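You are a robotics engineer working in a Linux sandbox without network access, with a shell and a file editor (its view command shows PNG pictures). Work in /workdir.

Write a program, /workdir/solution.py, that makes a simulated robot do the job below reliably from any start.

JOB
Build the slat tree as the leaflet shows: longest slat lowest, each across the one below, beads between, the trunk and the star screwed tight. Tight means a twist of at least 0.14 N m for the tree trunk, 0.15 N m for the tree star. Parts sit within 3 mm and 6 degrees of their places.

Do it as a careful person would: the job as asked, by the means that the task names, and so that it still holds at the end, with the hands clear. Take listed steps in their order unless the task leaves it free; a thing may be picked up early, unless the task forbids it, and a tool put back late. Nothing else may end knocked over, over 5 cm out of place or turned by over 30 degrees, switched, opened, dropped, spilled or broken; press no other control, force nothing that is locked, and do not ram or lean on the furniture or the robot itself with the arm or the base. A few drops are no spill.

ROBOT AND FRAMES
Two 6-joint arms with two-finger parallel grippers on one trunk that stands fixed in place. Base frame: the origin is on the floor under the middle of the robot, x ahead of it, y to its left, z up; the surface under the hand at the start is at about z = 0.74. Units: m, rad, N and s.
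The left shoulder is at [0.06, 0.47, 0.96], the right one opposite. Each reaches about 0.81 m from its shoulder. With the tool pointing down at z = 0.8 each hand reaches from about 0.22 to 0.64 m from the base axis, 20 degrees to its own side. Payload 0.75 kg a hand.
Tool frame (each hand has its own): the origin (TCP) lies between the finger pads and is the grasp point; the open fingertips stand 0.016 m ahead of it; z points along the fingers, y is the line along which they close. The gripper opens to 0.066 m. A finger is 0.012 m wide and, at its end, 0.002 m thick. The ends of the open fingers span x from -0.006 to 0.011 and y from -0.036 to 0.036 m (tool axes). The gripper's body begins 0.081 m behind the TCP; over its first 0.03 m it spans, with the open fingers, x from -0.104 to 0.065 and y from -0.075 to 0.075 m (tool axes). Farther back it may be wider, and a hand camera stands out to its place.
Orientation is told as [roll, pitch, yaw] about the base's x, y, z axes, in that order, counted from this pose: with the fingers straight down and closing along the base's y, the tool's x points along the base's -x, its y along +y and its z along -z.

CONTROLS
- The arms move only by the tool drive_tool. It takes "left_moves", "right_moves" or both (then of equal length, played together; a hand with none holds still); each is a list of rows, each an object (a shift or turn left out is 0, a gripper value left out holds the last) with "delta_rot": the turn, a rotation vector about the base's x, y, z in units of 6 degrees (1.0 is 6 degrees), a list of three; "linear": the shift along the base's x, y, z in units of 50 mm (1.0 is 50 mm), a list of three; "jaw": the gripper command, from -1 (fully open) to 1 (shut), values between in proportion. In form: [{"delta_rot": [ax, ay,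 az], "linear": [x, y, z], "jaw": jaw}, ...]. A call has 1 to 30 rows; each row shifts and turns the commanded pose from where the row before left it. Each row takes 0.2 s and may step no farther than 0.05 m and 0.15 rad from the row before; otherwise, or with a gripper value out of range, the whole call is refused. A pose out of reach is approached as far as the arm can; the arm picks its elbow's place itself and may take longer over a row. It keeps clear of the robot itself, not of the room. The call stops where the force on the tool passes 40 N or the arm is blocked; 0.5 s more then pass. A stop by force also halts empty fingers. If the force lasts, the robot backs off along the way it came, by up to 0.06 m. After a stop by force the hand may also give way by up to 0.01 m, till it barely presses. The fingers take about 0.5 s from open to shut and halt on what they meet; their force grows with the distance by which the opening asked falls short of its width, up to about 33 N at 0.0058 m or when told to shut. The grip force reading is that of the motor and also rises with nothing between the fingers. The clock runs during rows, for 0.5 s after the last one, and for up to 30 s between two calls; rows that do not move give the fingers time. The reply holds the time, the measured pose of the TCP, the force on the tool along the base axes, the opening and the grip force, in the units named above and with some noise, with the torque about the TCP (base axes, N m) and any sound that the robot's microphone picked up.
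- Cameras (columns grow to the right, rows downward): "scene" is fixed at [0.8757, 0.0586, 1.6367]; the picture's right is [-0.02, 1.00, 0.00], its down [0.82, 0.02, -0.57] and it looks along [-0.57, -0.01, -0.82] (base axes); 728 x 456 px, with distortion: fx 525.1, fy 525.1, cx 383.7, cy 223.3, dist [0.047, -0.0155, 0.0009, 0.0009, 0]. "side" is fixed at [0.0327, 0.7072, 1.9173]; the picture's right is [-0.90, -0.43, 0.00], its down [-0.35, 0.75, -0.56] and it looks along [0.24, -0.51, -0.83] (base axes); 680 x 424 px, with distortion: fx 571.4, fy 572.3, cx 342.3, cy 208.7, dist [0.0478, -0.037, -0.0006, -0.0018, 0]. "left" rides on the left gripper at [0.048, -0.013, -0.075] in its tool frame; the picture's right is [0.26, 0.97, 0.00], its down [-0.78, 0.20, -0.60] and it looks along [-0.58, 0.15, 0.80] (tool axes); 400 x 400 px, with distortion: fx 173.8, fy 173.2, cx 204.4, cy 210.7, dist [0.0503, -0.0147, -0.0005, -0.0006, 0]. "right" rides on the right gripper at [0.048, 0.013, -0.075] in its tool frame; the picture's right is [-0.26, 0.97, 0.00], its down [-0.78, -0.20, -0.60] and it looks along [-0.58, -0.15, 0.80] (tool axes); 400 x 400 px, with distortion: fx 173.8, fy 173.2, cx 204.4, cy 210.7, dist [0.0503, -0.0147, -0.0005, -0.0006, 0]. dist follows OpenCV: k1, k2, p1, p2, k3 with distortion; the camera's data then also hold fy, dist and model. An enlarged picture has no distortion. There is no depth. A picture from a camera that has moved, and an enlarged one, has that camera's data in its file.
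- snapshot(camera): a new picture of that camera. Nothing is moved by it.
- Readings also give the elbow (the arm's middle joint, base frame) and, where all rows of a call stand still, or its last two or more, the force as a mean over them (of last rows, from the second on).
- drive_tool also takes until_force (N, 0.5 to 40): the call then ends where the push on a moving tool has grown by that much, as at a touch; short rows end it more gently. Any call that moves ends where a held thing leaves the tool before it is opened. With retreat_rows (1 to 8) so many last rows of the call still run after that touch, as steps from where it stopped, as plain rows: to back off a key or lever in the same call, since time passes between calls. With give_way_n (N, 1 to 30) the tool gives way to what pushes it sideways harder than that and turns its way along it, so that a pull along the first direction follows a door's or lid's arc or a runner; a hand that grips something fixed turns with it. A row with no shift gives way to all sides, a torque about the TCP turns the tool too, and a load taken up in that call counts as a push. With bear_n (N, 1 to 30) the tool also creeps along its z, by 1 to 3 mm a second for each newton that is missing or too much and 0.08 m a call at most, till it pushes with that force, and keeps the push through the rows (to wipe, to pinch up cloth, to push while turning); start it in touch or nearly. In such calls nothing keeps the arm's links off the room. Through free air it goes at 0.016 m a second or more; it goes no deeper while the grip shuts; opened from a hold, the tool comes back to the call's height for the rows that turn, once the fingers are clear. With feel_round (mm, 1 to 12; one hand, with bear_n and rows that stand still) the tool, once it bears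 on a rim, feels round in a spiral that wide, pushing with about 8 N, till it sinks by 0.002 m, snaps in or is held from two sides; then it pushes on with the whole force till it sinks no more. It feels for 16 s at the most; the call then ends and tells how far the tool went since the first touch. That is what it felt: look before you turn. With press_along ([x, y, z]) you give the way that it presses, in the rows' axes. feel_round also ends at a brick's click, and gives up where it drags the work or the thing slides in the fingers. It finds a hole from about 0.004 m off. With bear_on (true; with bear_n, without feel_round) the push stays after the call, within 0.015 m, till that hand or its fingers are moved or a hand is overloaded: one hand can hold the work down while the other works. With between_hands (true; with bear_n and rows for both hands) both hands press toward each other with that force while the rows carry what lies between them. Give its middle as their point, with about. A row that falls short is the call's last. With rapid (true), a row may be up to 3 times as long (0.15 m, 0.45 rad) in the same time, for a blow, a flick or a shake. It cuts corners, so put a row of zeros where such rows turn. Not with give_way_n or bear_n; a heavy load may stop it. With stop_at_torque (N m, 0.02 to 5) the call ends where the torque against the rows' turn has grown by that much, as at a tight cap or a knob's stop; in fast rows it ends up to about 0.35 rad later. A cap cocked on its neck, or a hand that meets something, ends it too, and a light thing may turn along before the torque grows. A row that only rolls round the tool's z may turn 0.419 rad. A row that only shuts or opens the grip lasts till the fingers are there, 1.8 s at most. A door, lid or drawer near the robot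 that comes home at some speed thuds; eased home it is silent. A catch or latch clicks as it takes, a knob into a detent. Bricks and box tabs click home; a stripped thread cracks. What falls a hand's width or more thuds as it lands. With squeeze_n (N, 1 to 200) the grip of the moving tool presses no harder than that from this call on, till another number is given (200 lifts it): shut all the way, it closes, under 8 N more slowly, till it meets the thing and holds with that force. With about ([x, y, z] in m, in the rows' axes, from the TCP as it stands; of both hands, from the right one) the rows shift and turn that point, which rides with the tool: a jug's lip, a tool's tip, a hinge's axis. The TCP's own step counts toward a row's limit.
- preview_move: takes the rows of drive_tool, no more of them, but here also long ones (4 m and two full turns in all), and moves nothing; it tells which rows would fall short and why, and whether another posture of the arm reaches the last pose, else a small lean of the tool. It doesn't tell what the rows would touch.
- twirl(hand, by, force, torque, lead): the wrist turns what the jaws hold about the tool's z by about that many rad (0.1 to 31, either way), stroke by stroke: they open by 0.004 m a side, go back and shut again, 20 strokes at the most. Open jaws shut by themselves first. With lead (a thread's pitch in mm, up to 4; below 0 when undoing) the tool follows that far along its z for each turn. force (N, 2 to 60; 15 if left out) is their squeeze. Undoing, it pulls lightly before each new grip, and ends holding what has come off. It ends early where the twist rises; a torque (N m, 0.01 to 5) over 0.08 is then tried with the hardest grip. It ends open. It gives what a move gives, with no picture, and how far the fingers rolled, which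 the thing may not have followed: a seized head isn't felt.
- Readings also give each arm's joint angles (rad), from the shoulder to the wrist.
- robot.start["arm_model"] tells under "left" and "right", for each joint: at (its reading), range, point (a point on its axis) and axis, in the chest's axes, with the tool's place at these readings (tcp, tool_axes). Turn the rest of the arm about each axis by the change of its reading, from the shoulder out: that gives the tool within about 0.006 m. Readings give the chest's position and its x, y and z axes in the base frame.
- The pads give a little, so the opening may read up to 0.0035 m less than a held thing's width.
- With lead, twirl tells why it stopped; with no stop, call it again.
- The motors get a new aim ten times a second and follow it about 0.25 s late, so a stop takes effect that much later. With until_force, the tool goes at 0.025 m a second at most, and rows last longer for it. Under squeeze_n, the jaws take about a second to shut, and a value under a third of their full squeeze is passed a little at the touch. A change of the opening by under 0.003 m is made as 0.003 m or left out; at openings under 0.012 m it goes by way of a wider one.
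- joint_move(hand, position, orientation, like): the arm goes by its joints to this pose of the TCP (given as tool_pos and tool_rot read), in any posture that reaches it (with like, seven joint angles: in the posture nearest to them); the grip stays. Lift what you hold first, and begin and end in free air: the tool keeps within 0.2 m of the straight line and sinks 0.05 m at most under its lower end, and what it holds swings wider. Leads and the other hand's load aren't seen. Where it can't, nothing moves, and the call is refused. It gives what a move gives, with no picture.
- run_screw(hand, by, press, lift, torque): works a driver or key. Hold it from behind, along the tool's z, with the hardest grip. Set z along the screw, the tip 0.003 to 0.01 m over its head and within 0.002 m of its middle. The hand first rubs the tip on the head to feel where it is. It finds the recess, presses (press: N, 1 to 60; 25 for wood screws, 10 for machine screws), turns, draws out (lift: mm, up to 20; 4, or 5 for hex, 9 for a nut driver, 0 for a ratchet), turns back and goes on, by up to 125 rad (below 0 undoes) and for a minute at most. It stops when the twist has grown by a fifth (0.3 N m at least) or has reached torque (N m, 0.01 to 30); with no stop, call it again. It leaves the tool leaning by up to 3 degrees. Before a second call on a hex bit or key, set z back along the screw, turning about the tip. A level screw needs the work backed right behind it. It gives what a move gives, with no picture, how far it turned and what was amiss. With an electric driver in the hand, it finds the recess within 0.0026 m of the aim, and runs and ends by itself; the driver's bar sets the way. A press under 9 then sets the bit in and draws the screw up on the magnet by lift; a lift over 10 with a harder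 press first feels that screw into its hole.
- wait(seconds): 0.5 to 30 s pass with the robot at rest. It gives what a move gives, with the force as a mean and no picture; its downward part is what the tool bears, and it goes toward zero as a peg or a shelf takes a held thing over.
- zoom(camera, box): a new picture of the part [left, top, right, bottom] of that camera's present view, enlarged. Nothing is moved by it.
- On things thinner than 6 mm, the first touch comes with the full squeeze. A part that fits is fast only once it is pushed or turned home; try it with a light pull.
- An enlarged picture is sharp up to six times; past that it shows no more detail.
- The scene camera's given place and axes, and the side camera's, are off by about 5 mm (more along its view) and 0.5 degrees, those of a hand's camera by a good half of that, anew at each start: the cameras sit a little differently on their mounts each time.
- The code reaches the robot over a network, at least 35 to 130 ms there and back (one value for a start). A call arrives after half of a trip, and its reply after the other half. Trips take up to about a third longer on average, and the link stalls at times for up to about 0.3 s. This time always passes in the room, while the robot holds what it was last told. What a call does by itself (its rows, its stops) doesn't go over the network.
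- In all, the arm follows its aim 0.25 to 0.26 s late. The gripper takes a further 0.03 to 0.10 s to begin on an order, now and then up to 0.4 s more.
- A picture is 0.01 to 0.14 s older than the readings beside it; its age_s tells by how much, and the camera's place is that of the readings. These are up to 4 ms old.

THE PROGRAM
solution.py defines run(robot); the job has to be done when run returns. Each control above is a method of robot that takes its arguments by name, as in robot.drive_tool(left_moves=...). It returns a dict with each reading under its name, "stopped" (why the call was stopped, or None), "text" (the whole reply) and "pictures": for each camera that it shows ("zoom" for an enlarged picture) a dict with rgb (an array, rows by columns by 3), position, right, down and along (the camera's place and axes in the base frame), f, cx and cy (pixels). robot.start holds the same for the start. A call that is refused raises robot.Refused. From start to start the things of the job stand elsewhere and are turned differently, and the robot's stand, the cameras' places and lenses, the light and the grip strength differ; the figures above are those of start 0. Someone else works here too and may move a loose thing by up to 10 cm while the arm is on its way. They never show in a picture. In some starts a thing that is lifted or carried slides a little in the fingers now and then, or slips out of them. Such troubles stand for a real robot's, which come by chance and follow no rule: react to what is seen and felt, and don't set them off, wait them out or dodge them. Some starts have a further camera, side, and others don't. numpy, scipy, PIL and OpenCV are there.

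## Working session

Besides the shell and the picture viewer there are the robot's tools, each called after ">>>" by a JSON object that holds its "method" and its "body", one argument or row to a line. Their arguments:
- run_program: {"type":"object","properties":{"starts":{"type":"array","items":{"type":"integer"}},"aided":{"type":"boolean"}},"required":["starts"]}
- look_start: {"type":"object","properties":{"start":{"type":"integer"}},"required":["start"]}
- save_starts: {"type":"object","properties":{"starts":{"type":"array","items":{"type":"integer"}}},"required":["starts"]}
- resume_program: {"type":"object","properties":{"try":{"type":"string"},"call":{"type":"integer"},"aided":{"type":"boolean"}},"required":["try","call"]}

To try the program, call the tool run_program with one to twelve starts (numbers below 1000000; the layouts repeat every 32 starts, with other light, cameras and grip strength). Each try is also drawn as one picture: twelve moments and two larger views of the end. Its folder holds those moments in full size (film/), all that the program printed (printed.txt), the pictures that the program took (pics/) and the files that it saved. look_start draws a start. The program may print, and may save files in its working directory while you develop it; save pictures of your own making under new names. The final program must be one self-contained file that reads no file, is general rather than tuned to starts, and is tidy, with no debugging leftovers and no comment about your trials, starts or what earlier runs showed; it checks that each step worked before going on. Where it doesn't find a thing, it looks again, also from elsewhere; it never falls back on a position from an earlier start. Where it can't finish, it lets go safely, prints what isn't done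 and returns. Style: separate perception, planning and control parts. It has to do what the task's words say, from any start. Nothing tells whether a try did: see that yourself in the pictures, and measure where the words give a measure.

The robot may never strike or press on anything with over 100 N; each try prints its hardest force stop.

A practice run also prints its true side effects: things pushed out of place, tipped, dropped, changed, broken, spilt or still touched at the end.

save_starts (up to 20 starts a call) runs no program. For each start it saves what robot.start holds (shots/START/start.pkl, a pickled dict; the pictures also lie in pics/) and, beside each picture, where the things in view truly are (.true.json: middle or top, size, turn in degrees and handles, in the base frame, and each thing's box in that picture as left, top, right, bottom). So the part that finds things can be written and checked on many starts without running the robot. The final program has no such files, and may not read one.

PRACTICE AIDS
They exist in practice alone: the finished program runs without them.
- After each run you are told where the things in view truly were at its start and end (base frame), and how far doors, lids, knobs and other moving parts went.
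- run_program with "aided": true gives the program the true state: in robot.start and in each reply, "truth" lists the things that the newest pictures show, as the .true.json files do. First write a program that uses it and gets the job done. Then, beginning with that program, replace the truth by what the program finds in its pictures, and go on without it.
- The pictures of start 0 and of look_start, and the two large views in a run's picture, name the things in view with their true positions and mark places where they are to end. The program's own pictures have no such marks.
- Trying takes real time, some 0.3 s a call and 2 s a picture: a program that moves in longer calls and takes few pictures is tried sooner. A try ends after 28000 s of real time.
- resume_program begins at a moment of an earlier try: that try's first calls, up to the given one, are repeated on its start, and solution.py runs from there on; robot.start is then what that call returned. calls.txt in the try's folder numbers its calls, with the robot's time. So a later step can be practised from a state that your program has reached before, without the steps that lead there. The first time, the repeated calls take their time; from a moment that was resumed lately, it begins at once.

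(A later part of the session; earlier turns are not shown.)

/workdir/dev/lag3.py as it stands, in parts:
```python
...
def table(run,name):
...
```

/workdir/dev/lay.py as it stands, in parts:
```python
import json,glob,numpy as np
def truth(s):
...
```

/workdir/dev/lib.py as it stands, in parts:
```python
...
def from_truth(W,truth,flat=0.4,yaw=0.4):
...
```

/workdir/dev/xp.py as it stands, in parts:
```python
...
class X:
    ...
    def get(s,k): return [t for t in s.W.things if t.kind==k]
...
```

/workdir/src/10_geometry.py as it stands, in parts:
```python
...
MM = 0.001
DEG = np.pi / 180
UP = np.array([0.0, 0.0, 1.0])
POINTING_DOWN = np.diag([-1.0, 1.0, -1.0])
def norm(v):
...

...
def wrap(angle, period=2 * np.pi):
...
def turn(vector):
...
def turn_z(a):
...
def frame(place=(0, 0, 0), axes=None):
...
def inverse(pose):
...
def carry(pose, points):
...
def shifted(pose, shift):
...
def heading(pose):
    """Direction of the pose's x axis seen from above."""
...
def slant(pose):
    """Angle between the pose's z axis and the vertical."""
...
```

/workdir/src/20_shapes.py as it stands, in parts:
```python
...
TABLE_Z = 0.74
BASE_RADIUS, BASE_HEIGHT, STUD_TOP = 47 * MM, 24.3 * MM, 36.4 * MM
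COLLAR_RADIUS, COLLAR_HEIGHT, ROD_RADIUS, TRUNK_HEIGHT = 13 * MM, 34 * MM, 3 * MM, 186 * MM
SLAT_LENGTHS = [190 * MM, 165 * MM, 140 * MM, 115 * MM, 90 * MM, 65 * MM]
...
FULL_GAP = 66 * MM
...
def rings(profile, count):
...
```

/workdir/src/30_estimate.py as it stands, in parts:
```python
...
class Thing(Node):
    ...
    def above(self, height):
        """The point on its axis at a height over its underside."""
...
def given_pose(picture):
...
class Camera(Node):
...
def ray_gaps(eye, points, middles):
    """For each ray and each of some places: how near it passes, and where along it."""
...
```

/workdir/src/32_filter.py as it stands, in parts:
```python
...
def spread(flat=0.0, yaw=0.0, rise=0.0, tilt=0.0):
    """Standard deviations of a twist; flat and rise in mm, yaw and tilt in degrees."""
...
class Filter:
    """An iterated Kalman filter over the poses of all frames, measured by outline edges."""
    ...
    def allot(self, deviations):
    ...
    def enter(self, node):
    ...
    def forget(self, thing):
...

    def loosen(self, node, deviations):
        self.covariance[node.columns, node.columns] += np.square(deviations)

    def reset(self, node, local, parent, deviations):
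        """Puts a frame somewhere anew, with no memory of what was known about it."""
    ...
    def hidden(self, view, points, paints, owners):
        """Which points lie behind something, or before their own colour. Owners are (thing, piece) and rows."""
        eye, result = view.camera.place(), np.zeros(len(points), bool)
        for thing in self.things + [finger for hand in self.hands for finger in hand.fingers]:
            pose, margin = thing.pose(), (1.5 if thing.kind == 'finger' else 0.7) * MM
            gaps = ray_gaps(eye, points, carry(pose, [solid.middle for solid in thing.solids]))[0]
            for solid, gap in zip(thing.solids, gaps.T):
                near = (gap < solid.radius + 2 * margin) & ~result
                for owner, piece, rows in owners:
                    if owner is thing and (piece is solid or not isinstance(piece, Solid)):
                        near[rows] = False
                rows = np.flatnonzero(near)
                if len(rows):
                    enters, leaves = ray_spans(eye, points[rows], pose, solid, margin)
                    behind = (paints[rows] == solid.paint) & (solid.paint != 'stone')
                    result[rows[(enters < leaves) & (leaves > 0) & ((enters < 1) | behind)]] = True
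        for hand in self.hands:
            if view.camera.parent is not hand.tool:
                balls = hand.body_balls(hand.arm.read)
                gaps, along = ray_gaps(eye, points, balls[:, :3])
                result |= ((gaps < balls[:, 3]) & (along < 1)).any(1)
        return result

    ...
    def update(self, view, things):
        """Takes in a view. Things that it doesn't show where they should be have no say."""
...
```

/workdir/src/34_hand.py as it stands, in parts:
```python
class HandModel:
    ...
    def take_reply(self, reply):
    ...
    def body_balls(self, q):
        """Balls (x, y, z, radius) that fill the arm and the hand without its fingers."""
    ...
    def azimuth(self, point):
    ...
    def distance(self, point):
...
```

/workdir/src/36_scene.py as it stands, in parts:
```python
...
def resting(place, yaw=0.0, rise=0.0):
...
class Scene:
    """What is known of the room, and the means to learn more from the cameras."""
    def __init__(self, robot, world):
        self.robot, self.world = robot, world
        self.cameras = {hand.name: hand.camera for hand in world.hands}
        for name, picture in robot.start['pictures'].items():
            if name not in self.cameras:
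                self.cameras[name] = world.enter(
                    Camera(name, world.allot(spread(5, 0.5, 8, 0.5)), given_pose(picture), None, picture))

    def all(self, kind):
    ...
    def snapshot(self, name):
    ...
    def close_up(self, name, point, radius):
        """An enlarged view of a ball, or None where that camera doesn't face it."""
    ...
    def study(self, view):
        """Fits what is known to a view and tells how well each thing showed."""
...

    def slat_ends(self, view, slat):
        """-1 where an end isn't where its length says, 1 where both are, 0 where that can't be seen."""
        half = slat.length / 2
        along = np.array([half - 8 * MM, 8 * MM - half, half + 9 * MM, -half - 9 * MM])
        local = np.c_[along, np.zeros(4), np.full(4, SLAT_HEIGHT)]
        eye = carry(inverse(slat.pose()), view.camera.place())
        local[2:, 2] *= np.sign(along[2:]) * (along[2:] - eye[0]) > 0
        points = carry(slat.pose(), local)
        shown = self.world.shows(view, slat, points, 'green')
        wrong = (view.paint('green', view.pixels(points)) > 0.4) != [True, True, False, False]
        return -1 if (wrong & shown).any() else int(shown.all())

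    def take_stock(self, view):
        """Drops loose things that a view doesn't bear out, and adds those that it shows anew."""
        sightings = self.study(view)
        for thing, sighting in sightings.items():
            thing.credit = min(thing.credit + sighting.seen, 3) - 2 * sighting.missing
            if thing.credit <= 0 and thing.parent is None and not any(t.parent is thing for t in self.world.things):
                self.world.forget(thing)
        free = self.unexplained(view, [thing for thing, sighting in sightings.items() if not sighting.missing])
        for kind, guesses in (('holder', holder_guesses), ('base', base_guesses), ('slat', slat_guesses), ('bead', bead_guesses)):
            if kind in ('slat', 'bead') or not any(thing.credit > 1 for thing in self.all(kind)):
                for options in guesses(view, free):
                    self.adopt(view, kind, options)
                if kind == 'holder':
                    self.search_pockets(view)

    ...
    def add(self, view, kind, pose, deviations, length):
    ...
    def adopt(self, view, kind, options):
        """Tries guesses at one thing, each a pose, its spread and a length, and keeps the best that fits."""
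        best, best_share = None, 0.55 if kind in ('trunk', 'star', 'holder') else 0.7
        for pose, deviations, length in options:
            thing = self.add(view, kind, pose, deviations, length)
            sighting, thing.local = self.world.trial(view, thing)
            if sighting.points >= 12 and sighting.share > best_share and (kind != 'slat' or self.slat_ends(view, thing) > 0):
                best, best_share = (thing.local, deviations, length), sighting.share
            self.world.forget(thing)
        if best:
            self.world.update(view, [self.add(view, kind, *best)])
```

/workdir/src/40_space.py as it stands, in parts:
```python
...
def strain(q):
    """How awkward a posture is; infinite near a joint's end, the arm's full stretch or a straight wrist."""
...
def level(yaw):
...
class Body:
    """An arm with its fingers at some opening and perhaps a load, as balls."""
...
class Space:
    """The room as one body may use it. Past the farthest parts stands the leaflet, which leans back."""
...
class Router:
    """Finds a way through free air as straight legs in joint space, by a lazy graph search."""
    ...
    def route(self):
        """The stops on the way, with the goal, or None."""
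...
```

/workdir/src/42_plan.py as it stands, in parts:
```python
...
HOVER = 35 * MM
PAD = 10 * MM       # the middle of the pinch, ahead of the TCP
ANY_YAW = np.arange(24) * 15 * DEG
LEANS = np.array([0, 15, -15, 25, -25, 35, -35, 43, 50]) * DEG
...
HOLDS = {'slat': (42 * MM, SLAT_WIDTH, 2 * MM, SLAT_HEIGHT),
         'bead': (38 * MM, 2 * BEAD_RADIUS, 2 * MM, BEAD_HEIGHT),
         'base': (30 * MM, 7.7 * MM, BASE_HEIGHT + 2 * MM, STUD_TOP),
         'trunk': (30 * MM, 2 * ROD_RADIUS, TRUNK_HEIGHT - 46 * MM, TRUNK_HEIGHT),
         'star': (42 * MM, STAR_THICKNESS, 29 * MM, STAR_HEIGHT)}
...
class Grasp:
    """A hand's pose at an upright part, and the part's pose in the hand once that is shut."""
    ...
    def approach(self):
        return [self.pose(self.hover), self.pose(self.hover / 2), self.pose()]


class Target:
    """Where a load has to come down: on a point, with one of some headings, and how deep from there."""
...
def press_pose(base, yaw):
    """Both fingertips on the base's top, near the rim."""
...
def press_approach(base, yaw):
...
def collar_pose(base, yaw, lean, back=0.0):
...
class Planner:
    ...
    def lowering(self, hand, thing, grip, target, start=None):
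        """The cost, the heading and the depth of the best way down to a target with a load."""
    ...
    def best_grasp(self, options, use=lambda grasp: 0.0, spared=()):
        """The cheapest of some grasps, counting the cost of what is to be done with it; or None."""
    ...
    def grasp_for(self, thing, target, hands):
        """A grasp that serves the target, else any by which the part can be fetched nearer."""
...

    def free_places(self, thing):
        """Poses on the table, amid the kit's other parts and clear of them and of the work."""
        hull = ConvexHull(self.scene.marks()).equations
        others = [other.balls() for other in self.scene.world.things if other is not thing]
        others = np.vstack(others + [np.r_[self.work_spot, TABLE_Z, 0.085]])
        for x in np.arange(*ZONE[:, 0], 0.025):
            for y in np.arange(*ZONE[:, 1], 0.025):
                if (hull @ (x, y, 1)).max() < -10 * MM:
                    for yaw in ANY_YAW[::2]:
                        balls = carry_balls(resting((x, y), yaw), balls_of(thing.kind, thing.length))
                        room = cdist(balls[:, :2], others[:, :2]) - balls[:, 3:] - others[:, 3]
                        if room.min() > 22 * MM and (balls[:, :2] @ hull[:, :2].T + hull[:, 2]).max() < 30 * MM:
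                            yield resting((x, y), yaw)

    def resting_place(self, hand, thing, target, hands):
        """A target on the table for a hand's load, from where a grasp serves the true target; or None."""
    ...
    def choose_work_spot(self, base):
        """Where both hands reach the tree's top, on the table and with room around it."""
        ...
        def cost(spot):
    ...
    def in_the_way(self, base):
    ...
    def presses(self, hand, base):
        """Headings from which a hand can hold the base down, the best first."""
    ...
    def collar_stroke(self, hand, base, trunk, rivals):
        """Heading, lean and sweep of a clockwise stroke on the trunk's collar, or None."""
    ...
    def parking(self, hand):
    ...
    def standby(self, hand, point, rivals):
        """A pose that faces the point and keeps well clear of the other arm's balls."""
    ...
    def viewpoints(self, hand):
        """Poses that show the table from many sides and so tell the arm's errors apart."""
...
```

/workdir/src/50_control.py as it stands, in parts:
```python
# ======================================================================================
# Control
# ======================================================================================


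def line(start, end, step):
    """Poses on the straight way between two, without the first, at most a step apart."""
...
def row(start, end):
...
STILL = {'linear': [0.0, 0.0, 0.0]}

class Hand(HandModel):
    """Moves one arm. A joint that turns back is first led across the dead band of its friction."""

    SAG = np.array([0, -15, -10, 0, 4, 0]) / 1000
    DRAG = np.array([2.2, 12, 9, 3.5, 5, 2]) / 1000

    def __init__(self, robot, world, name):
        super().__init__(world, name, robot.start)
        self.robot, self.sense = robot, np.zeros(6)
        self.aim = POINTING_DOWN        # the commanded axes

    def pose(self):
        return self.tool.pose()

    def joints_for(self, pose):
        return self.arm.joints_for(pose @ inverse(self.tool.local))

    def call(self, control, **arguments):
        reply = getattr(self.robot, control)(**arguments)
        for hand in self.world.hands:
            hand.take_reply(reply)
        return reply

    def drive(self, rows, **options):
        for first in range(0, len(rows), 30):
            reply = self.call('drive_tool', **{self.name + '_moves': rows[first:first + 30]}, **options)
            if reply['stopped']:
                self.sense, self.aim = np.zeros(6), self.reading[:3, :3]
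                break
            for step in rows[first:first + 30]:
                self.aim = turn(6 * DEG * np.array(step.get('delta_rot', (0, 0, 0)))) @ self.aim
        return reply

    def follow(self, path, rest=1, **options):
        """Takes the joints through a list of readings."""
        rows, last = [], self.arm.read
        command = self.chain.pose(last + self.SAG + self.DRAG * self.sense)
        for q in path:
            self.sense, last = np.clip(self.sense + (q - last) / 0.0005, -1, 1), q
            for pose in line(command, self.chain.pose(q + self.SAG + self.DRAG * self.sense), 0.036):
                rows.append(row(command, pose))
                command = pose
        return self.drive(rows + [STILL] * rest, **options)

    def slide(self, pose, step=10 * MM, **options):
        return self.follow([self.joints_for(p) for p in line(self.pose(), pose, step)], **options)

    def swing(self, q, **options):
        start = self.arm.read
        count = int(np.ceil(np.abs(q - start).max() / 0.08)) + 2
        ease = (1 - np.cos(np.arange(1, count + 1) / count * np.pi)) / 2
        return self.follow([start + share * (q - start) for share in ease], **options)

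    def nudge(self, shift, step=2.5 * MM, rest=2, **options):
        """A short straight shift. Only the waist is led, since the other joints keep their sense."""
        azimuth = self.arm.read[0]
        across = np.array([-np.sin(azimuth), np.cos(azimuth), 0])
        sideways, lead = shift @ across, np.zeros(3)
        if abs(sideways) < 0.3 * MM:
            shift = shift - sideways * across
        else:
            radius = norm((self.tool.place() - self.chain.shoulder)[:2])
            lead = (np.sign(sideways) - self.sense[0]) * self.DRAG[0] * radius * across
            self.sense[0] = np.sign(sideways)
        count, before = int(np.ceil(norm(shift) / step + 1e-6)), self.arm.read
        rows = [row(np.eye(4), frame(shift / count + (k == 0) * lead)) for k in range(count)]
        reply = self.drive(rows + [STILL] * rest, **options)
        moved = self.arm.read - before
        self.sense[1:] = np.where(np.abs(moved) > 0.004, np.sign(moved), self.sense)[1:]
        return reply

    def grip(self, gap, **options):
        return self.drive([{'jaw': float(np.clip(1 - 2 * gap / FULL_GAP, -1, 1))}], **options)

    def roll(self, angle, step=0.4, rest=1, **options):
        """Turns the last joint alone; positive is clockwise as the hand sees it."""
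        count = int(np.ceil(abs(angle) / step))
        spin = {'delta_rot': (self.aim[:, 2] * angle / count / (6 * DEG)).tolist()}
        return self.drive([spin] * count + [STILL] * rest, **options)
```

```bash
cd /workdir; python - <<'E'
p='src/50_control.py';s=open(p).read()
head=s[:s.index('class Hand(HandModel)')]
head=head.replace('''# Control
# ======================================================================================

''','''# Control, 1: one arm
# ======================================================================================


class Setback(Exception):
    """Something didn't go as planned. The job looks again and repeats the step."""

''').replace('\n# ====','\n\n# ====',1)
body='''class Hand(HandModel):
    """Moves one arm. A joint that turns back is first led across the dead band of its friction."""

    SAG = np.array([0, -15, -10, 0, 4, 0]) / 1000
    DRAG = np.array([2.2, 12, 9, 3.5, 5, 2]) / 1000

    def __init__(self, robot, world, name):
        super().__init__(world, name, robot.start)
        self.robot, self.sense = robot, np.zeros(6)
        self.aim = POINTING_DOWN        # the commanded axes
        self.lag = np.zeros(3)          # how far the command lies beyond what the tool presses on
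        self.way_out, self.opening = [], FULL_GAP
        self.twist = 0.0

    def drive(self, rows, **options):
        """Plays rows, and tells whether they ended at a twist that was asked for."""
        for first in range(0, len(rows), 30):
            part = rows[first:first + 30]
            reply = self.robot.drive_tool(**{self.name + '_moves': part}, **options)
            for hand in self.world.hands:
                hand.take_reply(reply)
            self.twist = float(reply[self.name + '_ft_torque'][2])
            for step in part:
                self.aim = turn(6 * DEG * np.array(step.get('delta_rot', (0, 0, 0)))) @ self.aim
            if reply['stopped']:
                self.sense, self.aim, self.lag = np.zeros(6), self.reading[:3, :3], np.zeros(3)
            load = self.load()
            if load and self.gap < 0.4 * HOLDS[load.kind][1]:
                self.world.forget(load)
                raise Setback(f'the {load.kind} slipped out of the {self.name} hand')
            if reply['stopped'] and 'stop_at_torque' in options:
                return True
            if reply['stopped']:
                raise Setback(f'the {self.name} hand was stopped: {reply["stopped"]}')
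        return False

    def follow(self, path):
        """Takes the joints through a list of readings."""
        rows, last = [], self.arm.read
        command = self.chain.pose(last + self.SAG + self.DRAG * self.sense)
        for q in path:
            self.sense, last = np.clip(self.sense + (q - last) / 0.0005, -1, 1), q
            for pose in line(command, self.chain.pose(q + self.SAG + self.DRAG * self.sense), 0.036):
                rows.append(row(command, pose))
                command = pose
        self.drive(rows + [STILL] * 2)

    def slide(self, *poses, step=10 * MM):
        ends = (self.pose(),) + poses
        self.follow([self.joints_for(pose) for a, b in zip(ends, poses) for pose in line(a, b, step)])

    def swing(self, stops):
        path = []
        for a, b in zip([self.arm.read] + stops, stops):
            count = int(np.ceil(np.abs((b - a) / [0.08, 0.08, 0.08, 0.12, 0.12, 0.12]).max())) + 2
            path += [a + (b - a) * (1 - np.cos(k / count * np.pi)) / 2 for k in range(1, count + 1)]
        self.follow(path)

    def nudge(self, shift, step=2.5 * MM):
        """A short straight shift. Only the waist is led, since the other joints keep their sense."""
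        across = level(self.arm.read[0] + np.pi / 2)
        sideways, lead = shift @ across, np.zeros(3)
        if abs(sideways) < 0.3 * MM:
            shift = shift - sideways * across
        else:
            lead = (np.sign(sideways) - self.sense[0]) * self.DRAG[0] * self.distance(self.tool.place()) * across
            self.sense[0] = np.sign(sideways)
        count, before = int(np.ceil(norm(shift) / step + 1e-6)), self.arm.read
        self.drive([row(np.eye(4), frame(shift / count + (k == 0) * lead)) for k in range(count)] + [STILL] * 2)
        moved = self.arm.read - before
        self.sense[1:] = np.where(np.abs(moved) > 0.004, np.sign(moved), self.sense)[1:]

    def miss(self, pose, point):
        """How far a point that rides with the tool is from where a pose of the tool would have it."""
        return carry(pose, point) - carry(self.pose(), point)

    def sink(self, pose, point=(0, 0, PAD)):
        """Nudges down to a pose, again where friction holds the arm short of its height."""
        for _ in range(3):
            self.nudge(self.miss(pose, point))
            if self.miss(pose, point)[2] > -1.5 * MM:
                break

    def press(self, shift):
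        """Moves the command on against what the tool may touch; the soft joints make that a push."""
        before = self.tool.place()
        self.lag = self.lag + shift
        self.nudge(shift)
        self.lag = self.lag - (self.tool.place() - before)

    def ease(self):
        lag, self.lag = self.lag, np.zeros(3)
        if norm(lag) > 2 * MM:
            self.nudge(-lag, 5 * MM)

    def grip(self, gap):
        self.drive([{'jaw': float(np.clip(1 - 2 * gap / FULL_GAP, -1, 1))}])

    def holds(self, width):
        """Shuts the fingers and tells whether they met something of that width."""
        self.grip(0)
        return max(width - 5 * MM, 0.4 * width) < self.gap < width + 2.5 * MM

    def roll(self, angle, step=0.4, **options):
        """Turns the last joint alone; positive is clockwise as the hand sees it."""
        count = int(np.ceil(abs(angle) / step))
        return self.drive([{'delta_rot': (self.aim[:, 2] * angle / count / (6 * DEG)).tolist()}] * count + [STILL], **options)

    def leave(self):
        """Lets go of all but a load, and backs out into free air by the way noted on coming in."""
        self.ease()
        if self.way_out:
            if not self.load() and self.gap < self.opening - 3 * MM:
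                self.grip(self.opening)
            way, self.way_out = self.way_out, []
            self.slide(*way)
'''
open(p,'w').write(head+body)

p='src/36_scene.py';s=open(p).read()
s=s.replace('''        self.robot, self.world = robot, world
        self.cameras = {hand.name: hand.camera for hand in world.hands}
''','''        self.robot, self.world, self.footprints = robot, world, {}
        self.cameras = {hand.name: hand.camera for hand in world.hands}
        self.fixed = [name for name in robot.start['pictures'] if name not in self.cameras]
''').replace('''        for name, picture in robot.start['pictures'].items():
            if name not in self.cameras:
                self.cameras[name] = world.enter(
                    Camera(name, world.allot(spread(5, 0.5, 8, 0.5)), given_pose(picture), None, picture))
''','''        for name in self.fixed:
            picture = robot.start['pictures'][name]
            self.cameras[name] = world.enter(Camera(name, world.allot(spread(5, 0.5, 8, 0.5)), given_pose(picture), None, picture))

    def marks(self):
        """Points of the table on which parts have lain; with too few, also a patch under the hands."""
        marks = list(self.footprints.values())
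        return np.vstack(marks if len(marks) > 3 else marks + [[(0.35, -0.2), (0.35, 0.2), (0.42, 0)]])
''').replace('''            thing.credit = min(thing.credit + sighting.seen, 3) - 2 * sighting.missing
''','''            thing.credit = min(thing.credit + sighting.seen, 3) - 2 * sighting.missing
            if sighting.seen:
                thing.witnesses.add(view.camera)
                if len(thing.witnesses) > 1 and thing.parent is None:
                    self.footprints[thing] = thing.balls()[:, :2]
''').replace('''    def slat_ends(self, view, slat):''','''    def measure(self, view, slacks):
        """Studies a view for some things; one that isn't where it was gets more slack and a second try."""
        sightings = self.study(view) if view else {}
        for thing, slack in slacks.items():
            if thing in sightings and sightings[thing].missing:
                covariance = self.world.covariance.copy()
                self.world.loosen(thing, slack)
                sightings.update(self.world.update(view, self.world.family(thing)))
                if not any(sightings[member].seen for member in self.world.family(thing)):
                    self.world.covariance = covariance
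        return {thing for thing, sighting in sightings.items() if sighting.seen}

    def watch(self, name, point, radius, slacks):
        """As measure, in an enlarged view, unless the way to that point is barred by an arm."""
        around = point + rings([(radius / 3, -radius / 3), (radius / 3, radius / 3)], 4)
        if self.world.behind_arms(self.cameras[name], around).mean() > 0.5:
            return set()
        return self.measure(self.close_up(name, point, radius), slacks)

    def slat_ends(self, view, slat):''').replace('''            self.world.update(view, [self.add(view, kind, *best)])''','''            thing = self.add(view, kind, *best)
            thing.witnesses.add(view.camera)
            self.world.update(view, [thing])''').replace("not any(t.parent is thing for t in self.world.things)","len(self.world.family(thing)) == 1")
open(p,'w').write(s)

p='src/32_filter.py';s=open(p).read()
s=s.replace('''        for hand in self.hands:
            if view.camera.parent is not hand.tool:
                balls = hand.body_balls(hand.arm.read)
                gaps, along = ray_gaps(eye, points, balls[:, :3])
''','''        return result | self.behind_arms(view.camera, points)

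    def behind_arms(self, camera, points):
        result = np.zeros(len(points), bool)
        for hand in self.hands:
            if camera.parent is not hand.tool:
                balls = hand.body_balls(hand.arm.read)
                gaps, along = ray_gaps(camera.place(), points, balls[:, :3])
''').replace('''    def loosen(self, node, deviations):''','''    def family(self, thing):
        """A thing and all that rides on it."""
        return [thing] + [member for child in self.things if child.parent is thing for member in self.family(child)]

    def loosen(self, node, deviations):''')
open(p,'w').write(s)
E
cat > src/54_skills.py <<'E'


# ======================================================================================
# Control, 2: skills, each guided and checked by the cameras
# ======================================================================================

IN_HAND = np.r_[np.array([1.2, 0.5, 1.0]) * MM, np.array([0.7, 2.0, 0.7]) * DEG]
SLID = np.r_[np.array([3, 0.3, 3]) * MM, np.array([0.5, 8.0, 0.5]) * DEG]
NUDGED = spread(5, 5)
ON_PIN = spread(0.3, 3, 1.5, 0.7)
TIGHT = 0.25        # N m as read, which leaves room for the wrist's friction


class Skills:
    def __init__(self, scene, planner):
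        self.scene, self.world, self.planner = scene, scene.world, planner

    def travel(self, hand, pose):
        hand.leave()
        goal = hand.joints_for(pose)
        if np.abs(goal - hand.arm.read).max() > 0.03:
            stops = Router(self.scene, hand, goal).route()
            if stops is None:
                raise Setback(f'the {hand.name} hand has no free way')
            hand.swing(stops)

    def make_way(self, body, poses, point):
        """Sends the idle hand out of the way of a body's poses, to where it sees the point."""
        hand, other = body.hand, body.hand.other()
        if not other.way_out and not other.load():
            hand.leave()
            rivals = np.vstack([body.balls(q) for q in [hand.arm.read] + [hand.joints_for(pose) for pose in poses]])
            self.travel(other, self.planner.standby(other, point, rivals))

    def sight(self, hand, thing, point, radius=30 * MM):
        """Makes sure by the hand's own camera that a thing, or the whole that it is part of, is there."""
        while isinstance(thing.parent, Thing):
            thing = thing.parent
        slacks = {thing: SLID if thing.parent else NUDGED}
        seen = self.scene.measure(self.scene.snapshot(hand.name), slacks)
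        if radius or not seen & set(self.world.family(thing)):
            seen |= self.scene.measure(self.scene.close_up(hand.name, point(), radius or 50 * MM), slacks)
        if not seen & set(self.world.family(thing)):
            thing.credit = 0
            raise Setback(f'the {thing.kind} is not where it was')

    def approach(self, grasp):
        """Brings the open fingers round a thing."""
        hand, thing = grasp.hand, grasp.thing
        hand.leave()
        hand.grip(grasp.opening)
        self.travel(hand, grasp.pose(grasp.hover))
        self.sight(hand, thing, lambda: carry(grasp.pose(), (0, 0, PAD)), 30 * MM * (thing.kind in ('base', 'trunk')))
        hand.way_out, hand.opening = [grasp.pose(grasp.hover)], grasp.opening
        hand.slide(grasp.pose(max(grasp.hover - 15 * MM, 20 * MM)), grasp.pose(20 * MM), step=6 * MM)
        self.sight(hand, thing, lambda: carry(grasp.pose(), (0, 0, PAD)), 0)
        for rise in (10 * MM, 4 * MM, 0):
            hand.sink(grasp.pose(rise))

    def pick(self, grasp):
        hand, thing = grasp.hand, grasp.thing
        self.approach(grasp)
        if not hand.holds(grasp.width):
            raise Setback(f'the fingers missed the {thing.kind}')
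        error = hand.miss(grasp.pose(), (0, 0, PAD)) @ hand.pose()[:3, :3] * (1, 0, 1)
        self.world.reset(thing, shifted(grasp.grip, error), hand.tool, IN_HAND)
        hand.way_out = [shifted(hand.pose(), 45 * MM * UP)]
        hand.leave()
        self.sight(hand, thing, thing.place, max(25 * MM, thing.length / 4, HOLDS[thing.kind][3] / 2))

    def carry_over(self, hand, target, aside=np.zeros(3)):
        """Brings a load over a target. Gives the tool's pose for each height, and the depth to be had."""
        load = hand.load()
        _, yaw, depth = self.planner.lowering(hand, load, load.local, target, hand.arm.read)
        if yaw is None:
            raise Setback(f'the {load.kind} cannot be brought down as it is held')

        def goal(rise):
            return target.pose(yaw, rise) @ inverse(load.local)

        pose = shifted(goal(HOVER), goal(0)[:3, :3] @ aside * (1, 1, 0))
        if Space(self.scene, Body.of(hand)).cost([goal(HOVER), pose]) == np.inf:
            pose = goal(HOVER)
        self.make_way(Body.of(hand), [pose, goal(0), goal(-depth)], target.point())
        self.travel(hand, pose)
        self.world.loosen(load, SLID / 6)
        hand.way_out, hand.opening = [goal(HOVER)], HOLDS[load.kind][0]
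        return goal, depth

    def set_down(self, hand, target):
        load = hand.load()
        goal, _ = self.carry_over(hand, target)
        self.scene.measure(self.scene.snapshot(hand.name), {load: SLID})
        hand.slide(goal(18 * MM), step=6 * MM)
        for rise in (8 * MM, 2 * MM):
            hand.sink(goal(rise), load.local[:3, 3])
        hand.press(-(load.place()[2] - TABLE_Z + 3 * MM) * UP)
        self.world.reset(load, resting(load.place(), heading(load.pose())), None, spread(2, 3, 0.1, 0.05))
        hand.grip(hand.opening)
        hand.way_out = [shifted(hand.pose(), (HOLDS[load.kind][3] - HOLDS[load.kind][2] + HOVER) * UP)]
        hand.leave()
        self.sight(hand, load, load.place, 0)

    def line_up(self, hand, goal, target, base):
        """Comes down to just over a pin while all cameras compare it with the load's hole."""
        load = hand.load()
        slacks, hole = {load: SLID, base: NUDGED}, lambda: load.local[:3, 3]
        hand.slide(goal(HOVER), goal(20 * MM), step=6 * MM)
        for rise, cameras in ((13, [hand.other().name, hand.name, 'scene']), (8, [hand.other().name]), (4, [])):
            hand.sink(goal(rise * MM), hole())
            for name in cameras:
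                self.scene.watch(name, target.point() + rise * MM * UP, 30 * MM, slacks)
        for rise in (3 * MM, 2 * MM):
            if norm(hand.miss(goal(0), hole())[:2]) > 0.7 * MM:
                hand.nudge(hand.miss(goal(rise), hole()))
        return norm(hand.miss(goal(0), hole())[:2]) < 1.3 * MM

    def thread(self, hand, target, base, entry):
        """Lowers a load's hole over a pin, by the entry at least, and on as far as the hand has room."""
        load = hand.load()
        goal, depth = self.carry_over(hand, target, np.array([-15, 22 * hand.side, 0]) * MM)
        self.world.loosen(base, spread(0.5))
        self.sight(hand, base, lambda: (target.point() + load.place()) / 2, 45 * MM)

        def sunk():
            return target.point()[2] - load.place()[2]

        for _ in range(4):
            if self.line_up(hand, goal, target, base):
                hand.press(-(4 * MM - sunk()) * UP)
                while sunk() < entry + 2 * MM and hand.lag[2] > -11 * MM:
                    hand.press(-3 * MM * UP)
                self.world.loosen(load, SLID / 3)
                self.world.loosen(base, spread(0.5))
                for name in (hand.other().name, hand.name):
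                    self.scene.watch(name, target.point(), 30 * MM, {load: SLID, base: NUDGED})
                if sunk() > entry:
                    break
            hand.ease()
        else:
            raise Setback(f'the {load.kind} does not go over its pin')
        while sunk() < depth - 3 * MM and hand.lag[2] > -11 * MM:
            hand.press(hand.miss(goal(-min(depth - 1 * MM, sunk() + 20 * MM)), load.local[:3, 3]))

    def hold_down(self, hand, base, yaw):
        """Presses the base on the table so that it cannot turn."""
        self.make_way(Body(hand, 24 * MM), press_approach(base, yaw), base.place())
        hand.leave()
        hand.grip(24 * MM)
        self.travel(hand, press_approach(base, yaw)[0])
        self.sight(hand, base, lambda: base.above(STUD_TOP))
        hand.way_out, hand.opening = press_approach(base, yaw)[1::-1], 0
        hand.slide(press_approach(base, yaw)[1])
        for rise in (7 * MM, 2 * MM):
            hand.sink(shifted(press_pose(base, yaw), rise * UP))
        for _ in range(3):
            hand.press(-8 * MM * UP - 2.4 * MM * level(yaw))
        self.world.loosen(base, spread(1))
        self.world.loosen(hand.tool, spread(1, 0.3, 1, 0.3))
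        self.sight(hand, base, lambda: base.above(STUD_TOP))
        if hand.lag[2] > -12 * MM:
            raise Setback('the fingertips missed the base')

    def stroke(self, hand, part, period):
        """Turns a gripped part clockwise to the end of a stroke, and tells whether it came to a stop."""
        before = hand.arm.read[5]
        stopped = period / 2 > before + 0.2 and hand.roll(period / 2 - before, 0.25, stop_at_torque=0.15)
        if stopped or hand.twist > 0.12:
            while hand.twist < TIGHT and hand.arm.read[5] < 2.85:
                hand.roll(0.05)
        part.local = part.local @ frame(axes=turn_z(before - hand.arm.read[5]))
        return hand.twist >= TIGHT

    def regrip(self, grasp, base, period):
        """Opens, winds the wrist back and shuts on the same part again."""
        hand, part = grasp.hand, grasp.thing
        hand.grip(grasp.opening)
        hand.roll(-period)
        self.world.loosen(base, spread(1))
        self.world.loosen(part, spread(0.1, 3, 0.8, 0.3))
        self.scene.watch(hand.other().name, part.above(20 * MM), 35 * MM, {base: NUDGED})
        self.sight(hand, base, part.place, 0)
        miss = part.above(carry(grasp.local, (0, 0, PAD))[2]) - carry(hand.pose(), (0, 0, PAD))
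        if norm(miss[:2]) > 1 * MM or abs(miss[2]) > 3 * MM:
            hand.nudge(miss)
        if not hand.holds(grasp.width):
            raise Setback(f'the fingers missed the {part.kind}')

    def wrench(self, hand, base, yaw, lean, sweep):
        """One stroke on the trunk's collar, taken from the side. Gives the greatest twist."""
        hand.leave()
        hand.grip(42 * MM)
        self.travel(hand, collar_pose(base, yaw, lean, 0.07))
        self.sight(hand, base, lambda: base.above(BASE_HEIGHT + 20 * MM), 40 * MM)
        hand.way_out, hand.opening = [collar_pose(base, yaw, lean, 0.07)], 44 * MM
        hand.slide(collar_pose(base, yaw, lean, 0.022))
        hand.slide(collar_pose(base, yaw, lean), step=5 * MM)
        if not hand.holds(2 * COLLAR_RADIUS):
            raise Setback("the fingers missed the trunk's collar")
        twists = []
        for k in range(1, int(round(sweep / (6 * DEG))) + 1):
            hand.drive([{'delta_rot': [0, 0, -0.25]}] * 4 + [STILL] * 2)
            hand.way_out = [collar_pose(base, yaw - k * 6 * DEG, lean, 0.07)]
            twists.append(hand.twist)
        hand.leave()
        self.world.loosen(base, spread(2))
        return float(np.mean(twists[-3:]))
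E
cat > src/60_job.py <<'E'


# ======================================================================================
# The job
# ======================================================================================

LAYERS = [layer for length in SLAT_LENGTHS for layer in (('slat', length), ('bead', 0))][:-1]
SQUARE = 2.5 * DEG


class Job:
    def __init__(self, robot):
        self.robot, self.world = robot, Filter()
        self.hands = self.world.hands = [Hand(robot, self.world, name) for name in ('left', 'right')]
        self.left, self.right = self.hands
        self.scene = Scene(robot, self.world)
        self.planner = Planner(self.scene)
        self.skills = Skills(self.scene, self.planner)
        self.base = self.trunk = self.star = None
        self.stack = []

    def run(self):
        steps = [('look round', self.survey), ('set the base within reach', self.place_base),
                 ('put the trunk on the base', self.set_trunk), ('screw the trunk tight', self.screw_trunk)]
        steps += [(f'thread part {k + 1} of the stack', lambda k=k: self.add_layer(k)) for k in range(len(LAYERS))]
        steps += [('put the star on', self.set_star), ('screw the star tight', self.screw_star),
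                  ('check the tree', self.check_tree)]
        for k, (name, step) in enumerate(steps):
            if not self.persist(name, step):
                print('Not done:', '; '.join(name for name, _ in steps[k:]))
                break
        else:
            print('The tree is built.')
        self.persist('clear the hands', self.clear_hands)

    def persist(self, name, step):
        for attempt in range(6):
            try:
                if attempt:
                    self.look_again()
                step()
                return True
            except (Setback, self.robot.Refused) as setback:
                print(f'To {name}: {setback}')
        return False

    # Looking

    def park(self):
        for hand in self.hands:
            hand.leave()
        for hand in sorted(self.hands, key=lambda hand: bool(hand.load())):
            if not hand.load():
                self.skills.travel(hand, self.planner.parking(hand))

    def look_from_afar(self):
        for name in self.scene.fixed:
            self.scene.take_stock(self.scene.snapshot(name))
        for point in ((0.38, -0.17), (0.38, 0.17), (0.55, -0.1), (0.55, 0.2)):
            view = self.scene.close_up('scene', np.r_[point, TABLE_Z], 0.19)
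            if view:
                self.scene.take_stock(view)

    def look_from(self, hand, pose):
        q = hand.joints_for(pose)
        if strain(q) < np.inf and Space(self.scene, Body.of(hand), travelling=True).gaps(q).min() > 10 * MM:
            self.skills.travel(hand, pose)
            self.scene.take_stock(self.scene.snapshot(hand.name))

    def survey(self):
        for name in self.scene.fixed:
            self.scene.take_stock(self.scene.view(name, self.robot.start['pictures'][name]))
        self.park()
        self.look_from_afar()
        for hand in self.hands:
            hand.grip(FULL_GAP)
            for pose in self.planner.viewpoints(hand):
                self.look_from(hand, pose)
            self.park()

    def look_again(self):
        self.park()
        self.look_from_afar()

    def find(self, kind, length=0):
        """The part of a kind that a hand holds, else the one that lies nearest to the work."""
        def candidates():
            held = [hand.load() for hand in self.hands if hand.load() and hand.load().kind == kind]
            loose = [thing for thing in self.scene.loose(kind, length) if thing.credit > 0]
            spot = self.planner.work_spot
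            return held or sorted(loose, key=lambda thing: (
                len(thing.witnesses) < 2, norm(thing.place()[:2] - spot) if kind == 'bead' else 0))

        if not candidates():
            self.look_again()
        for hand in self.hands:
            for pose in self.planner.viewpoints(hand):
                if not candidates() and not hand.load():
                    self.look_from(hand, pose)
        if not candidates():
            raise Setback(f'no {kind} is to be seen')
        return candidates()[0]

    # Fetching

    def fetch(self, thing, target, hands):
        """Ends with the thing in a hand that can bring it to the target, if need be by way of the table."""
        for _ in range(3):
            if thing.parent is None:
                grasp = self.planner.grasp_for(thing, target, hands)
                if grasp is None:
                    raise Setback(f'the {thing.kind} is out of reach')
                self.skills.make_way(Body(grasp.hand, grasp.opening), grasp.approach(), np.r_[self.planner.work_spot, TABLE_Z])
                self.skills.pick(grasp)
            hand = next(hand for hand in self.hands if hand.load() is thing)
            if not target or (hand in hands and self.planner.lowering(hand, thing, thing.local, target)[0] < np.inf):
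                return hand
            self.put_aside(hand, target, hands)
        raise Setback(f'no grasp of the {thing.kind} serves')

    def put_aside(self, hand, target=None, hands=()):
        place = self.planner.resting_place(hand, hand.load(), target, hands)
        if place is None:
            raise Setback(f'there is no place to lay the {hand.load().kind} down')
        self.skills.set_down(hand, place)

    def hold_base(self, hand, yaw=None):
        if not hand.way_out:
            yaws = self.planner.presses(hand, self.base) if yaw is None else [yaw]
            if not yaws:
                raise Setback('there is no room to hold the base')
            self.skills.hold_down(hand, self.base, yaws[0])

    def tip(self):
        return self.trunk.above(TRUNK_HEIGHT)

    # The leaflet's steps

    def place_base(self):
        for hand in self.hands:
            if hand.load() and hand.load().kind != 'base':
                self.put_aside(hand)
        base = self.find('base')
        if base.parent is None:
            self.planner.choose_work_spot(base)
        spot = np.r_[self.planner.work_spot, TABLE_Z]
        if base.parent or norm(base.place() - spot) > 3 * MM:
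            for thing in self.planner.in_the_way(base):
                self.put_aside(self.fetch(thing, None, self.hands))
            target = Target(spot.copy)
            self.skills.set_down(self.fetch(base, target, self.hands), target)
        self.base = base

    def collar_plan(self, trunk):
        """The hand that holds the base, its heading, and the other hand's stroke on the collar."""
        for hand in self.hands:
            for yaw in self.planner.presses(hand, self.base)[:4]:
                rivals = Body(hand, 24 * MM).balls(hand.joints_for(press_pose(self.base, yaw)))
                stroke = self.planner.collar_stroke(hand.other(), self.base, trunk, rivals)
                if stroke:
                    return hand, yaw, stroke
        raise Setback("there is no room to reach the trunk's collar")

    def set_on(self, part, pin, height, period, upright):
        """Drops a threaded part on its pin and, where it is held from above, gives it a first turn."""
        target = Target(lambda: pin.above(height), spared=self.world.family(self.base), upright=upright)
        hand = self.fetch(part, target, [self.right])
        self.hold_base(self.left)
        self.skills.thread(hand, target, self.base, 2.5 * MM)
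        from_above = slant(part.local) < 8 * DEG
        self.world.reset(part, frame((0, 0, part.place()[2] - pin.place()[2]), turn_z(heading(part.pose()) - heading(pin.pose()))),
                         pin, ON_PIN)
        hand.way_out = [shifted(hand.pose(), 80 * MM * UP)]
        if from_above:
            self.skills.stroke(hand, part, period)
        hand.leave()
        return part

    def set_trunk(self):
        self.trunk = self.set_on(self.find('trunk'), self.base, STUD_TOP, 5.1, False)

    def screw_trunk(self):
        trunk, hand = self.trunk, self.right
        if trunk.local[2, 3] > BASE_HEIGHT + 1 * MM:
            self.hold_base(self.left)
            grasp = Grasp(hand, trunk, hand.azimuth(trunk.place()) + 2.5 - heading(trunk.pose()), 0)
            self.skills.approach(grasp)
            grasp.opening = 18 * MM
            if not hand.holds(grasp.width):
                raise Setback('the fingers missed the trunk')
            spare = 1
            for _ in range(12):
                spare -= trunk.local[2, 3] < BASE_HEIGHT + 1 * MM
                if self.skills.stroke(hand, trunk, 5.1) or spare < 0:
                    break
                self.skills.regrip(grasp, self.base, 5.1)
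            hand.leave()
        holder, yaw, stroke = self.collar_plan(trunk)
        if holder is not self.left or abs(wrap(heading(holder.pose()) + np.pi - yaw)) > 4 * DEG:
            self.left.leave()
        self.hold_base(holder, yaw)
        if not any(self.skills.wrench(holder.other(), self.base, *stroke) > 0.18 for _ in range(4)):
            raise Setback('the trunk is not tight yet')
        holder.leave()

    def slat_yaw(self, k):
        """The lowest slat leaves room for the left hand to reach the base; the others cross it in turn."""
        if k == 0:
            return self.left.azimuth(self.base.place()) + 45 * DEG
        return heading(self.stack[0].pose()) + k // 2 * np.pi / 2

    def add_layer(self, k):
        kind, length = LAYERS[k]
        if len(self.stack) == k:
            seat = self.stack[-1].local[2, 3] + HOLDS[self.stack[-1].kind][3] if self.stack else COLLAR_HEIGHT
            part = self.find(kind, length)
            yaws = self.slat_yaw(k) + np.arange(2 if k else 4) * (np.pi if k else np.pi / 2) if kind == 'slat' else ANY_YAW
            target = Target(self.tip, yaws, TRUNK_HEIGHT - seat, self.world.family(self.base))
            hand = self.fetch(part, target, self.hands)
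            self.skills.thread(hand, target, self.base, 5 * MM)
            self.world.reset(part, frame((0, 0, seat), turn_z(heading(part.pose()) - heading(self.trunk.pose()))), self.trunk, ON_PIN)
            hand.leave()
            self.world.loosen(self.base, spread(0.7))
            slacks = {part: spread(0, 15, 2), self.base: NUDGED}
            seen = self.scene.measure(self.scene.snapshot(hand.name), slacks)
            seen |= self.scene.watch(hand.other().name, part.place(), max(0.6 * length, 40 * MM), slacks)
            if part not in seen:
                self.world.forget(part)
                raise Setback(f'the {kind} is not in its place')
            self.stack.append(part)
        if kind == 'slat' and k:
            self.square(k)

    def square(self, k):
        """Sets a slat across the one below by shutting the fingers on it."""
        slat = self.stack[k]
        for _ in range(5):
            error = wrap(self.slat_yaw(k) - heading(slat.pose()), np.pi)
            if abs(error) < SQUARE:
                return
            grasp = self.planner.squaring(slat, np.clip(error, -10 * DEG, 10 * DEG), self.world.family(self.base))
            if grasp is None:
                break
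            self.skills.make_way(Body(grasp.hand, grasp.opening), grasp.approach(), self.tip())
            self.skills.approach(grasp)
            if grasp.hand.holds(grasp.width):
                slat.local = slat.local @ frame(axes=turn_z(wrap(heading(grasp.hand.pose()) - heading(slat.pose()), np.pi)))
            grasp.hand.leave()
            self.world.loosen(slat, spread(0.3, 3))
            self.sight_tree(grasp.hand)
        raise Setback('a slat is not square to the one below')

    def sight_tree(self, hand):
        self.world.loosen(self.base, spread(0.7))
        self.skills.sight(hand, self.base, lambda: self.trunk.above(0.1), 0.11)

    def set_star(self):
        self.star = self.set_on(self.find('star'), self.trunk, TRUNK_HEIGHT, np.pi, True)

    def screw_star(self):
        star, hand = self.star, self.right
        self.hold_base(self.left)
        grasp = min((Grasp(hand, star, yaw, 0) for yaw in (0, np.pi)), key=lambda grasp: abs(hand.joints_for(grasp.pose())[5] + 1.2))
        grasp.opening = FULL_GAP
        self.skills.approach(grasp)
        if not hand.holds(grasp.width):
            raise Setback('the fingers missed the star')
        for _ in range(24):
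            if self.skills.stroke(hand, star, np.pi):
                self.park()
                return
            self.skills.regrip(grasp, self.base, np.pi)
        raise Setback('the star does not come tight')

    def check_tree(self):
        self.world.loosen(self.base, spread(1))
        for slat in self.stack[::2]:
            self.world.loosen(slat, spread(0.2, 5))
        for name in self.scene.fixed:
            self.scene.watch(name, self.trunk.above(0.1), 0.13, {self.base: NUDGED})
        for k in range(2, len(LAYERS), 2):
            self.square(k)

    def clear_hands(self):
        for hand in self.hands:
            hand.leave()
            if hand.load():
                self.put_aside(hand)
        self.park()


def run(robot):
    Job(robot).run()
E
python - <<'E'
p='/workdir/src/42_plan.py';s=open(p).read()
s=s.replace('''    def free_places(self, thing):''','''    def squaring(self, slat, angle, tree):
        """A grasp of a threaded slat that turns it about the trunk by an angle as the fingers shut."""
        options = [Grasp(hand, slat, yaw, lean, offset) for hand in self.hands for yaw in (0, np.pi) for lean in LEANS
                   for offset in np.array([0, 15, -15, 28, -28, 42, -42, 56, -56]) * MM if abs(offset) < slat.length / 2 - 16 * MM]
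        for grasp in options:
            grasp.local = frame(axes=turn_z(angle)) @ grasp.local
            grasp.hover = max(grasp.hover, TRUNK_HEIGHT - slat.local[2, 3] + 20 * MM)
        return self.best_grasp(options, spared=[thing for thing in tree if thing.place()[2] < slat.place()[2]])

    def free_places(self, thing):''').replace('''        return [self.pose(self.hover), self.pose(self.hover / 2), self.pose()]''','''        return [self.pose(rise) for rise in np.linspace(self.hover, 0, 2 + int(self.hover / (25 * MM)))]''')
open(p,'w').write(s)
E
cat > dev/fake.py <<'E'
"""Kinematic stand-in: belief = truth, for checking the planning on all layouts."""
from lib import *
from lay import truth
import time
class Fake:
    class Refused(Exception): pass
    def __init__(s,n):
        s.start=pickle.load(open(f'../shots/{n}/start.pkl','rb'));s.clock=0;s.state=dict(s.start);s.job=None;s.calls=0;s.tw=0
    def drive_tool(s,**k):
        name=[a for a in k if a.endswith('_moves')][0][:-6];h=[h for h in s.job.hands if h.name==name][0];s.calls+=1
        pose=h.reading.copy();rows=k[name+'_moves'];s.clock+=.2*len(rows)+.7;st=s.state
        for r in rows:
            assert norm(r.get('linear',[0]*3))<=1 and norm(r.get('delta_rot',[0]*3))*6*DEG<=.419
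            pose=frame(pose[:3,3]+50*MM*np.array(r.get('linear',[0]*3)),turn(6*DEG*np.array(r.get('delta_rot',[0]*3)))@pose[:3,:3])
            if 'jaw' in r: st[name+'_finger_gap']=max((1-r['jaw'])/2*FULL_GAP,getattr(h,'want',0) if r['jaw']==1 else 0)
        st[name+'_tool_pos']=pose[:3,3];st[name+'_tool_rot']=Rotation.from_matrix(pose[:3,:3]@POINTING_DOWN).as_euler('xyz');st['stopped']=None
        if len(rows)>1 and rows[0].get('delta_rot') and 'linear' not in rows[0]: s.tw+=1
        st[name+'_ft_torque']=[0,0,.3 if s.tw%14==13 or rows[0].get('delta_rot')==[0,0,-.25] else 0]
        return st
Hand.SAG=Hand.DRAG=np.zeros(6)
_h=Hand.holds
def holds(s,w): s.want=w;return _h(s,w)
Hand.holds=holds
_p=Hand.press
def press(s,sh):
    if s.opening==0 or (s.load() and s.load().kind in('trunk','star') and s.load().place()[2]>.755 and getattr(s,'n',0)%2): s.lag=s.lag+sh;s.n=0
    else: _p(s,sh)
Hand.press=press
def ease(s): s.lag=np.zeros(3)
Hand.ease=ease
_st=Skills.stroke
def stroke(s,h,p,per):
    r=_st(s,h,p,per);p.local[2,3]=max(p.local[2,3]-.002,BASE_HEIGHT if p.kind=='trunk' else .17);return r and p.kind=='star'
Skills.stroke=stroke
PIC=[0]
def pic(s,*a): PIC[0]+=1;return True
Scene.snapshot=Scene.close_up=Scene.view=pic
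Scene.take_stock=lambda s,v:None
Scene.measure=lambda s,v,sl:set(s.world.things)
OUT=[]
def spy(cls,name,fmt):
    f=getattr(cls,name)
    def g(s,*a,**k):
        r=f(s,*a,**k);t=fmt(s,r,*a)
        if t: OUT.append(t)
        return r
    setattr(cls,name,g)
spy(Skills,'pick',lambda s,r,g:'%s%s:%s%d%s%s'%(g.thing.kind[:2],'%d'%(g.thing.length*1000) if g.thing.length else '',g.hand.name[0].upper(),round(g.style[1]/DEG),'%+d'%round(g.style[2]/MM) if g.style[2] else '','~' if g.cost>.5*abs(g.style[1])+12*abs(g.style[2])+1e-6 else ''))
spy(Skills,'set_down',lambda s,r,h,t:'down(%.2f,%.2f)'%tuple(t.point()[:2]))
spy(Skills,'carry_over',lambda s,r,h,t,*a:'f%d'%((t.depth-r[1])/MM) if t.depth-r[1]>.05 else '')
spy(Job,'collar_plan',lambda s,r,t:'collar[%s %d|%d %d %d]'%(r[0].name[0],(r[1]-r[0].azimuth(s.base.place()))/DEG,wrap(r[2][0]-r[0].other().azimuth(s.base.place()))/DEG,r[2][1]/DEG,r[2][2]/DEG))
spy(Router,'route',lambda s,r:'' if r and len(r)<4 else 'VIA%s'%(r and len(r)))
def play(n):
    r=Fake(n);r.job=j=Job(r);from_truth(j.world,truth(n));OUT.clear();PIC[0]=0
    for t in j.world.things: j.scene.footprints[t]=t.balls()[:,:2];t.witnesses={1,2}
    t=time.time();j.run();print(n,'cpu %d sim %d calls %d pics %d'%(time.time()-t,r.clock,r.calls,PIC[0]),' '.join(OUT),flush=True);return j
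if __name__=='__main__':
    for n in (map(int,sys.argv[1].split(',')) if len(sys.argv)>1 else range(32)): play(n)
E
cd dev; OMP_NUM_THREADS=1 python fake.py 19,0
```

```text
To thread part 4 of the stack: the bead is out of reach
To thread part 4 of the stack: the bead is out of reach
To thread part 4 of the stack: the bead is out of reach
To thread part 4 of the stack: the bead is out of reach
To thread part 4 of the stack: the bead is out of reach
To thread part 4 of the stack: the bead is out of reach
Not done: thread part 4 of the stack; thread part 5 of the stack; thread part 6 of the stack; thread part 7 of the stack; thread part 8 of the stack; thread part 9 of the stack; thread part 10 of the stack; thread part 11 of the stack; put the star on; screw the star tight; check the tree
19 cpu 4 sim 420 calls 172 pics 123 ba:R0 down(0.34,-0.04) tr:R15 collar[l -28|56 56 36] sl190:L25 be:R0 sl165:L25
To put the star on: there is no room to hold the base
To put the star on: there is no room to hold the base
To put the star on: there is no room to hold the base
To put the star on: there is no room to hold the base
To put the star on: there is no room to hold the base
To put the star on: there is no room to hold the base
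Not done: put the star on; screw the star tight; check the tree
0 cpu 6 sim 903 calls 385 pics 249 be:R0 down(0.35,-0.17) ba:R15 down(0.35,-0.05) tr:R25 collar[l -28|63 56 36] sl190:L35 be:R0 sl165:L35 be:R0 sl140:L-35 be:L25 sl115:L35 be:R0 sl90:L35 be:R0 sl65:L-35 st:R0 down(0.40,-0.19)
```

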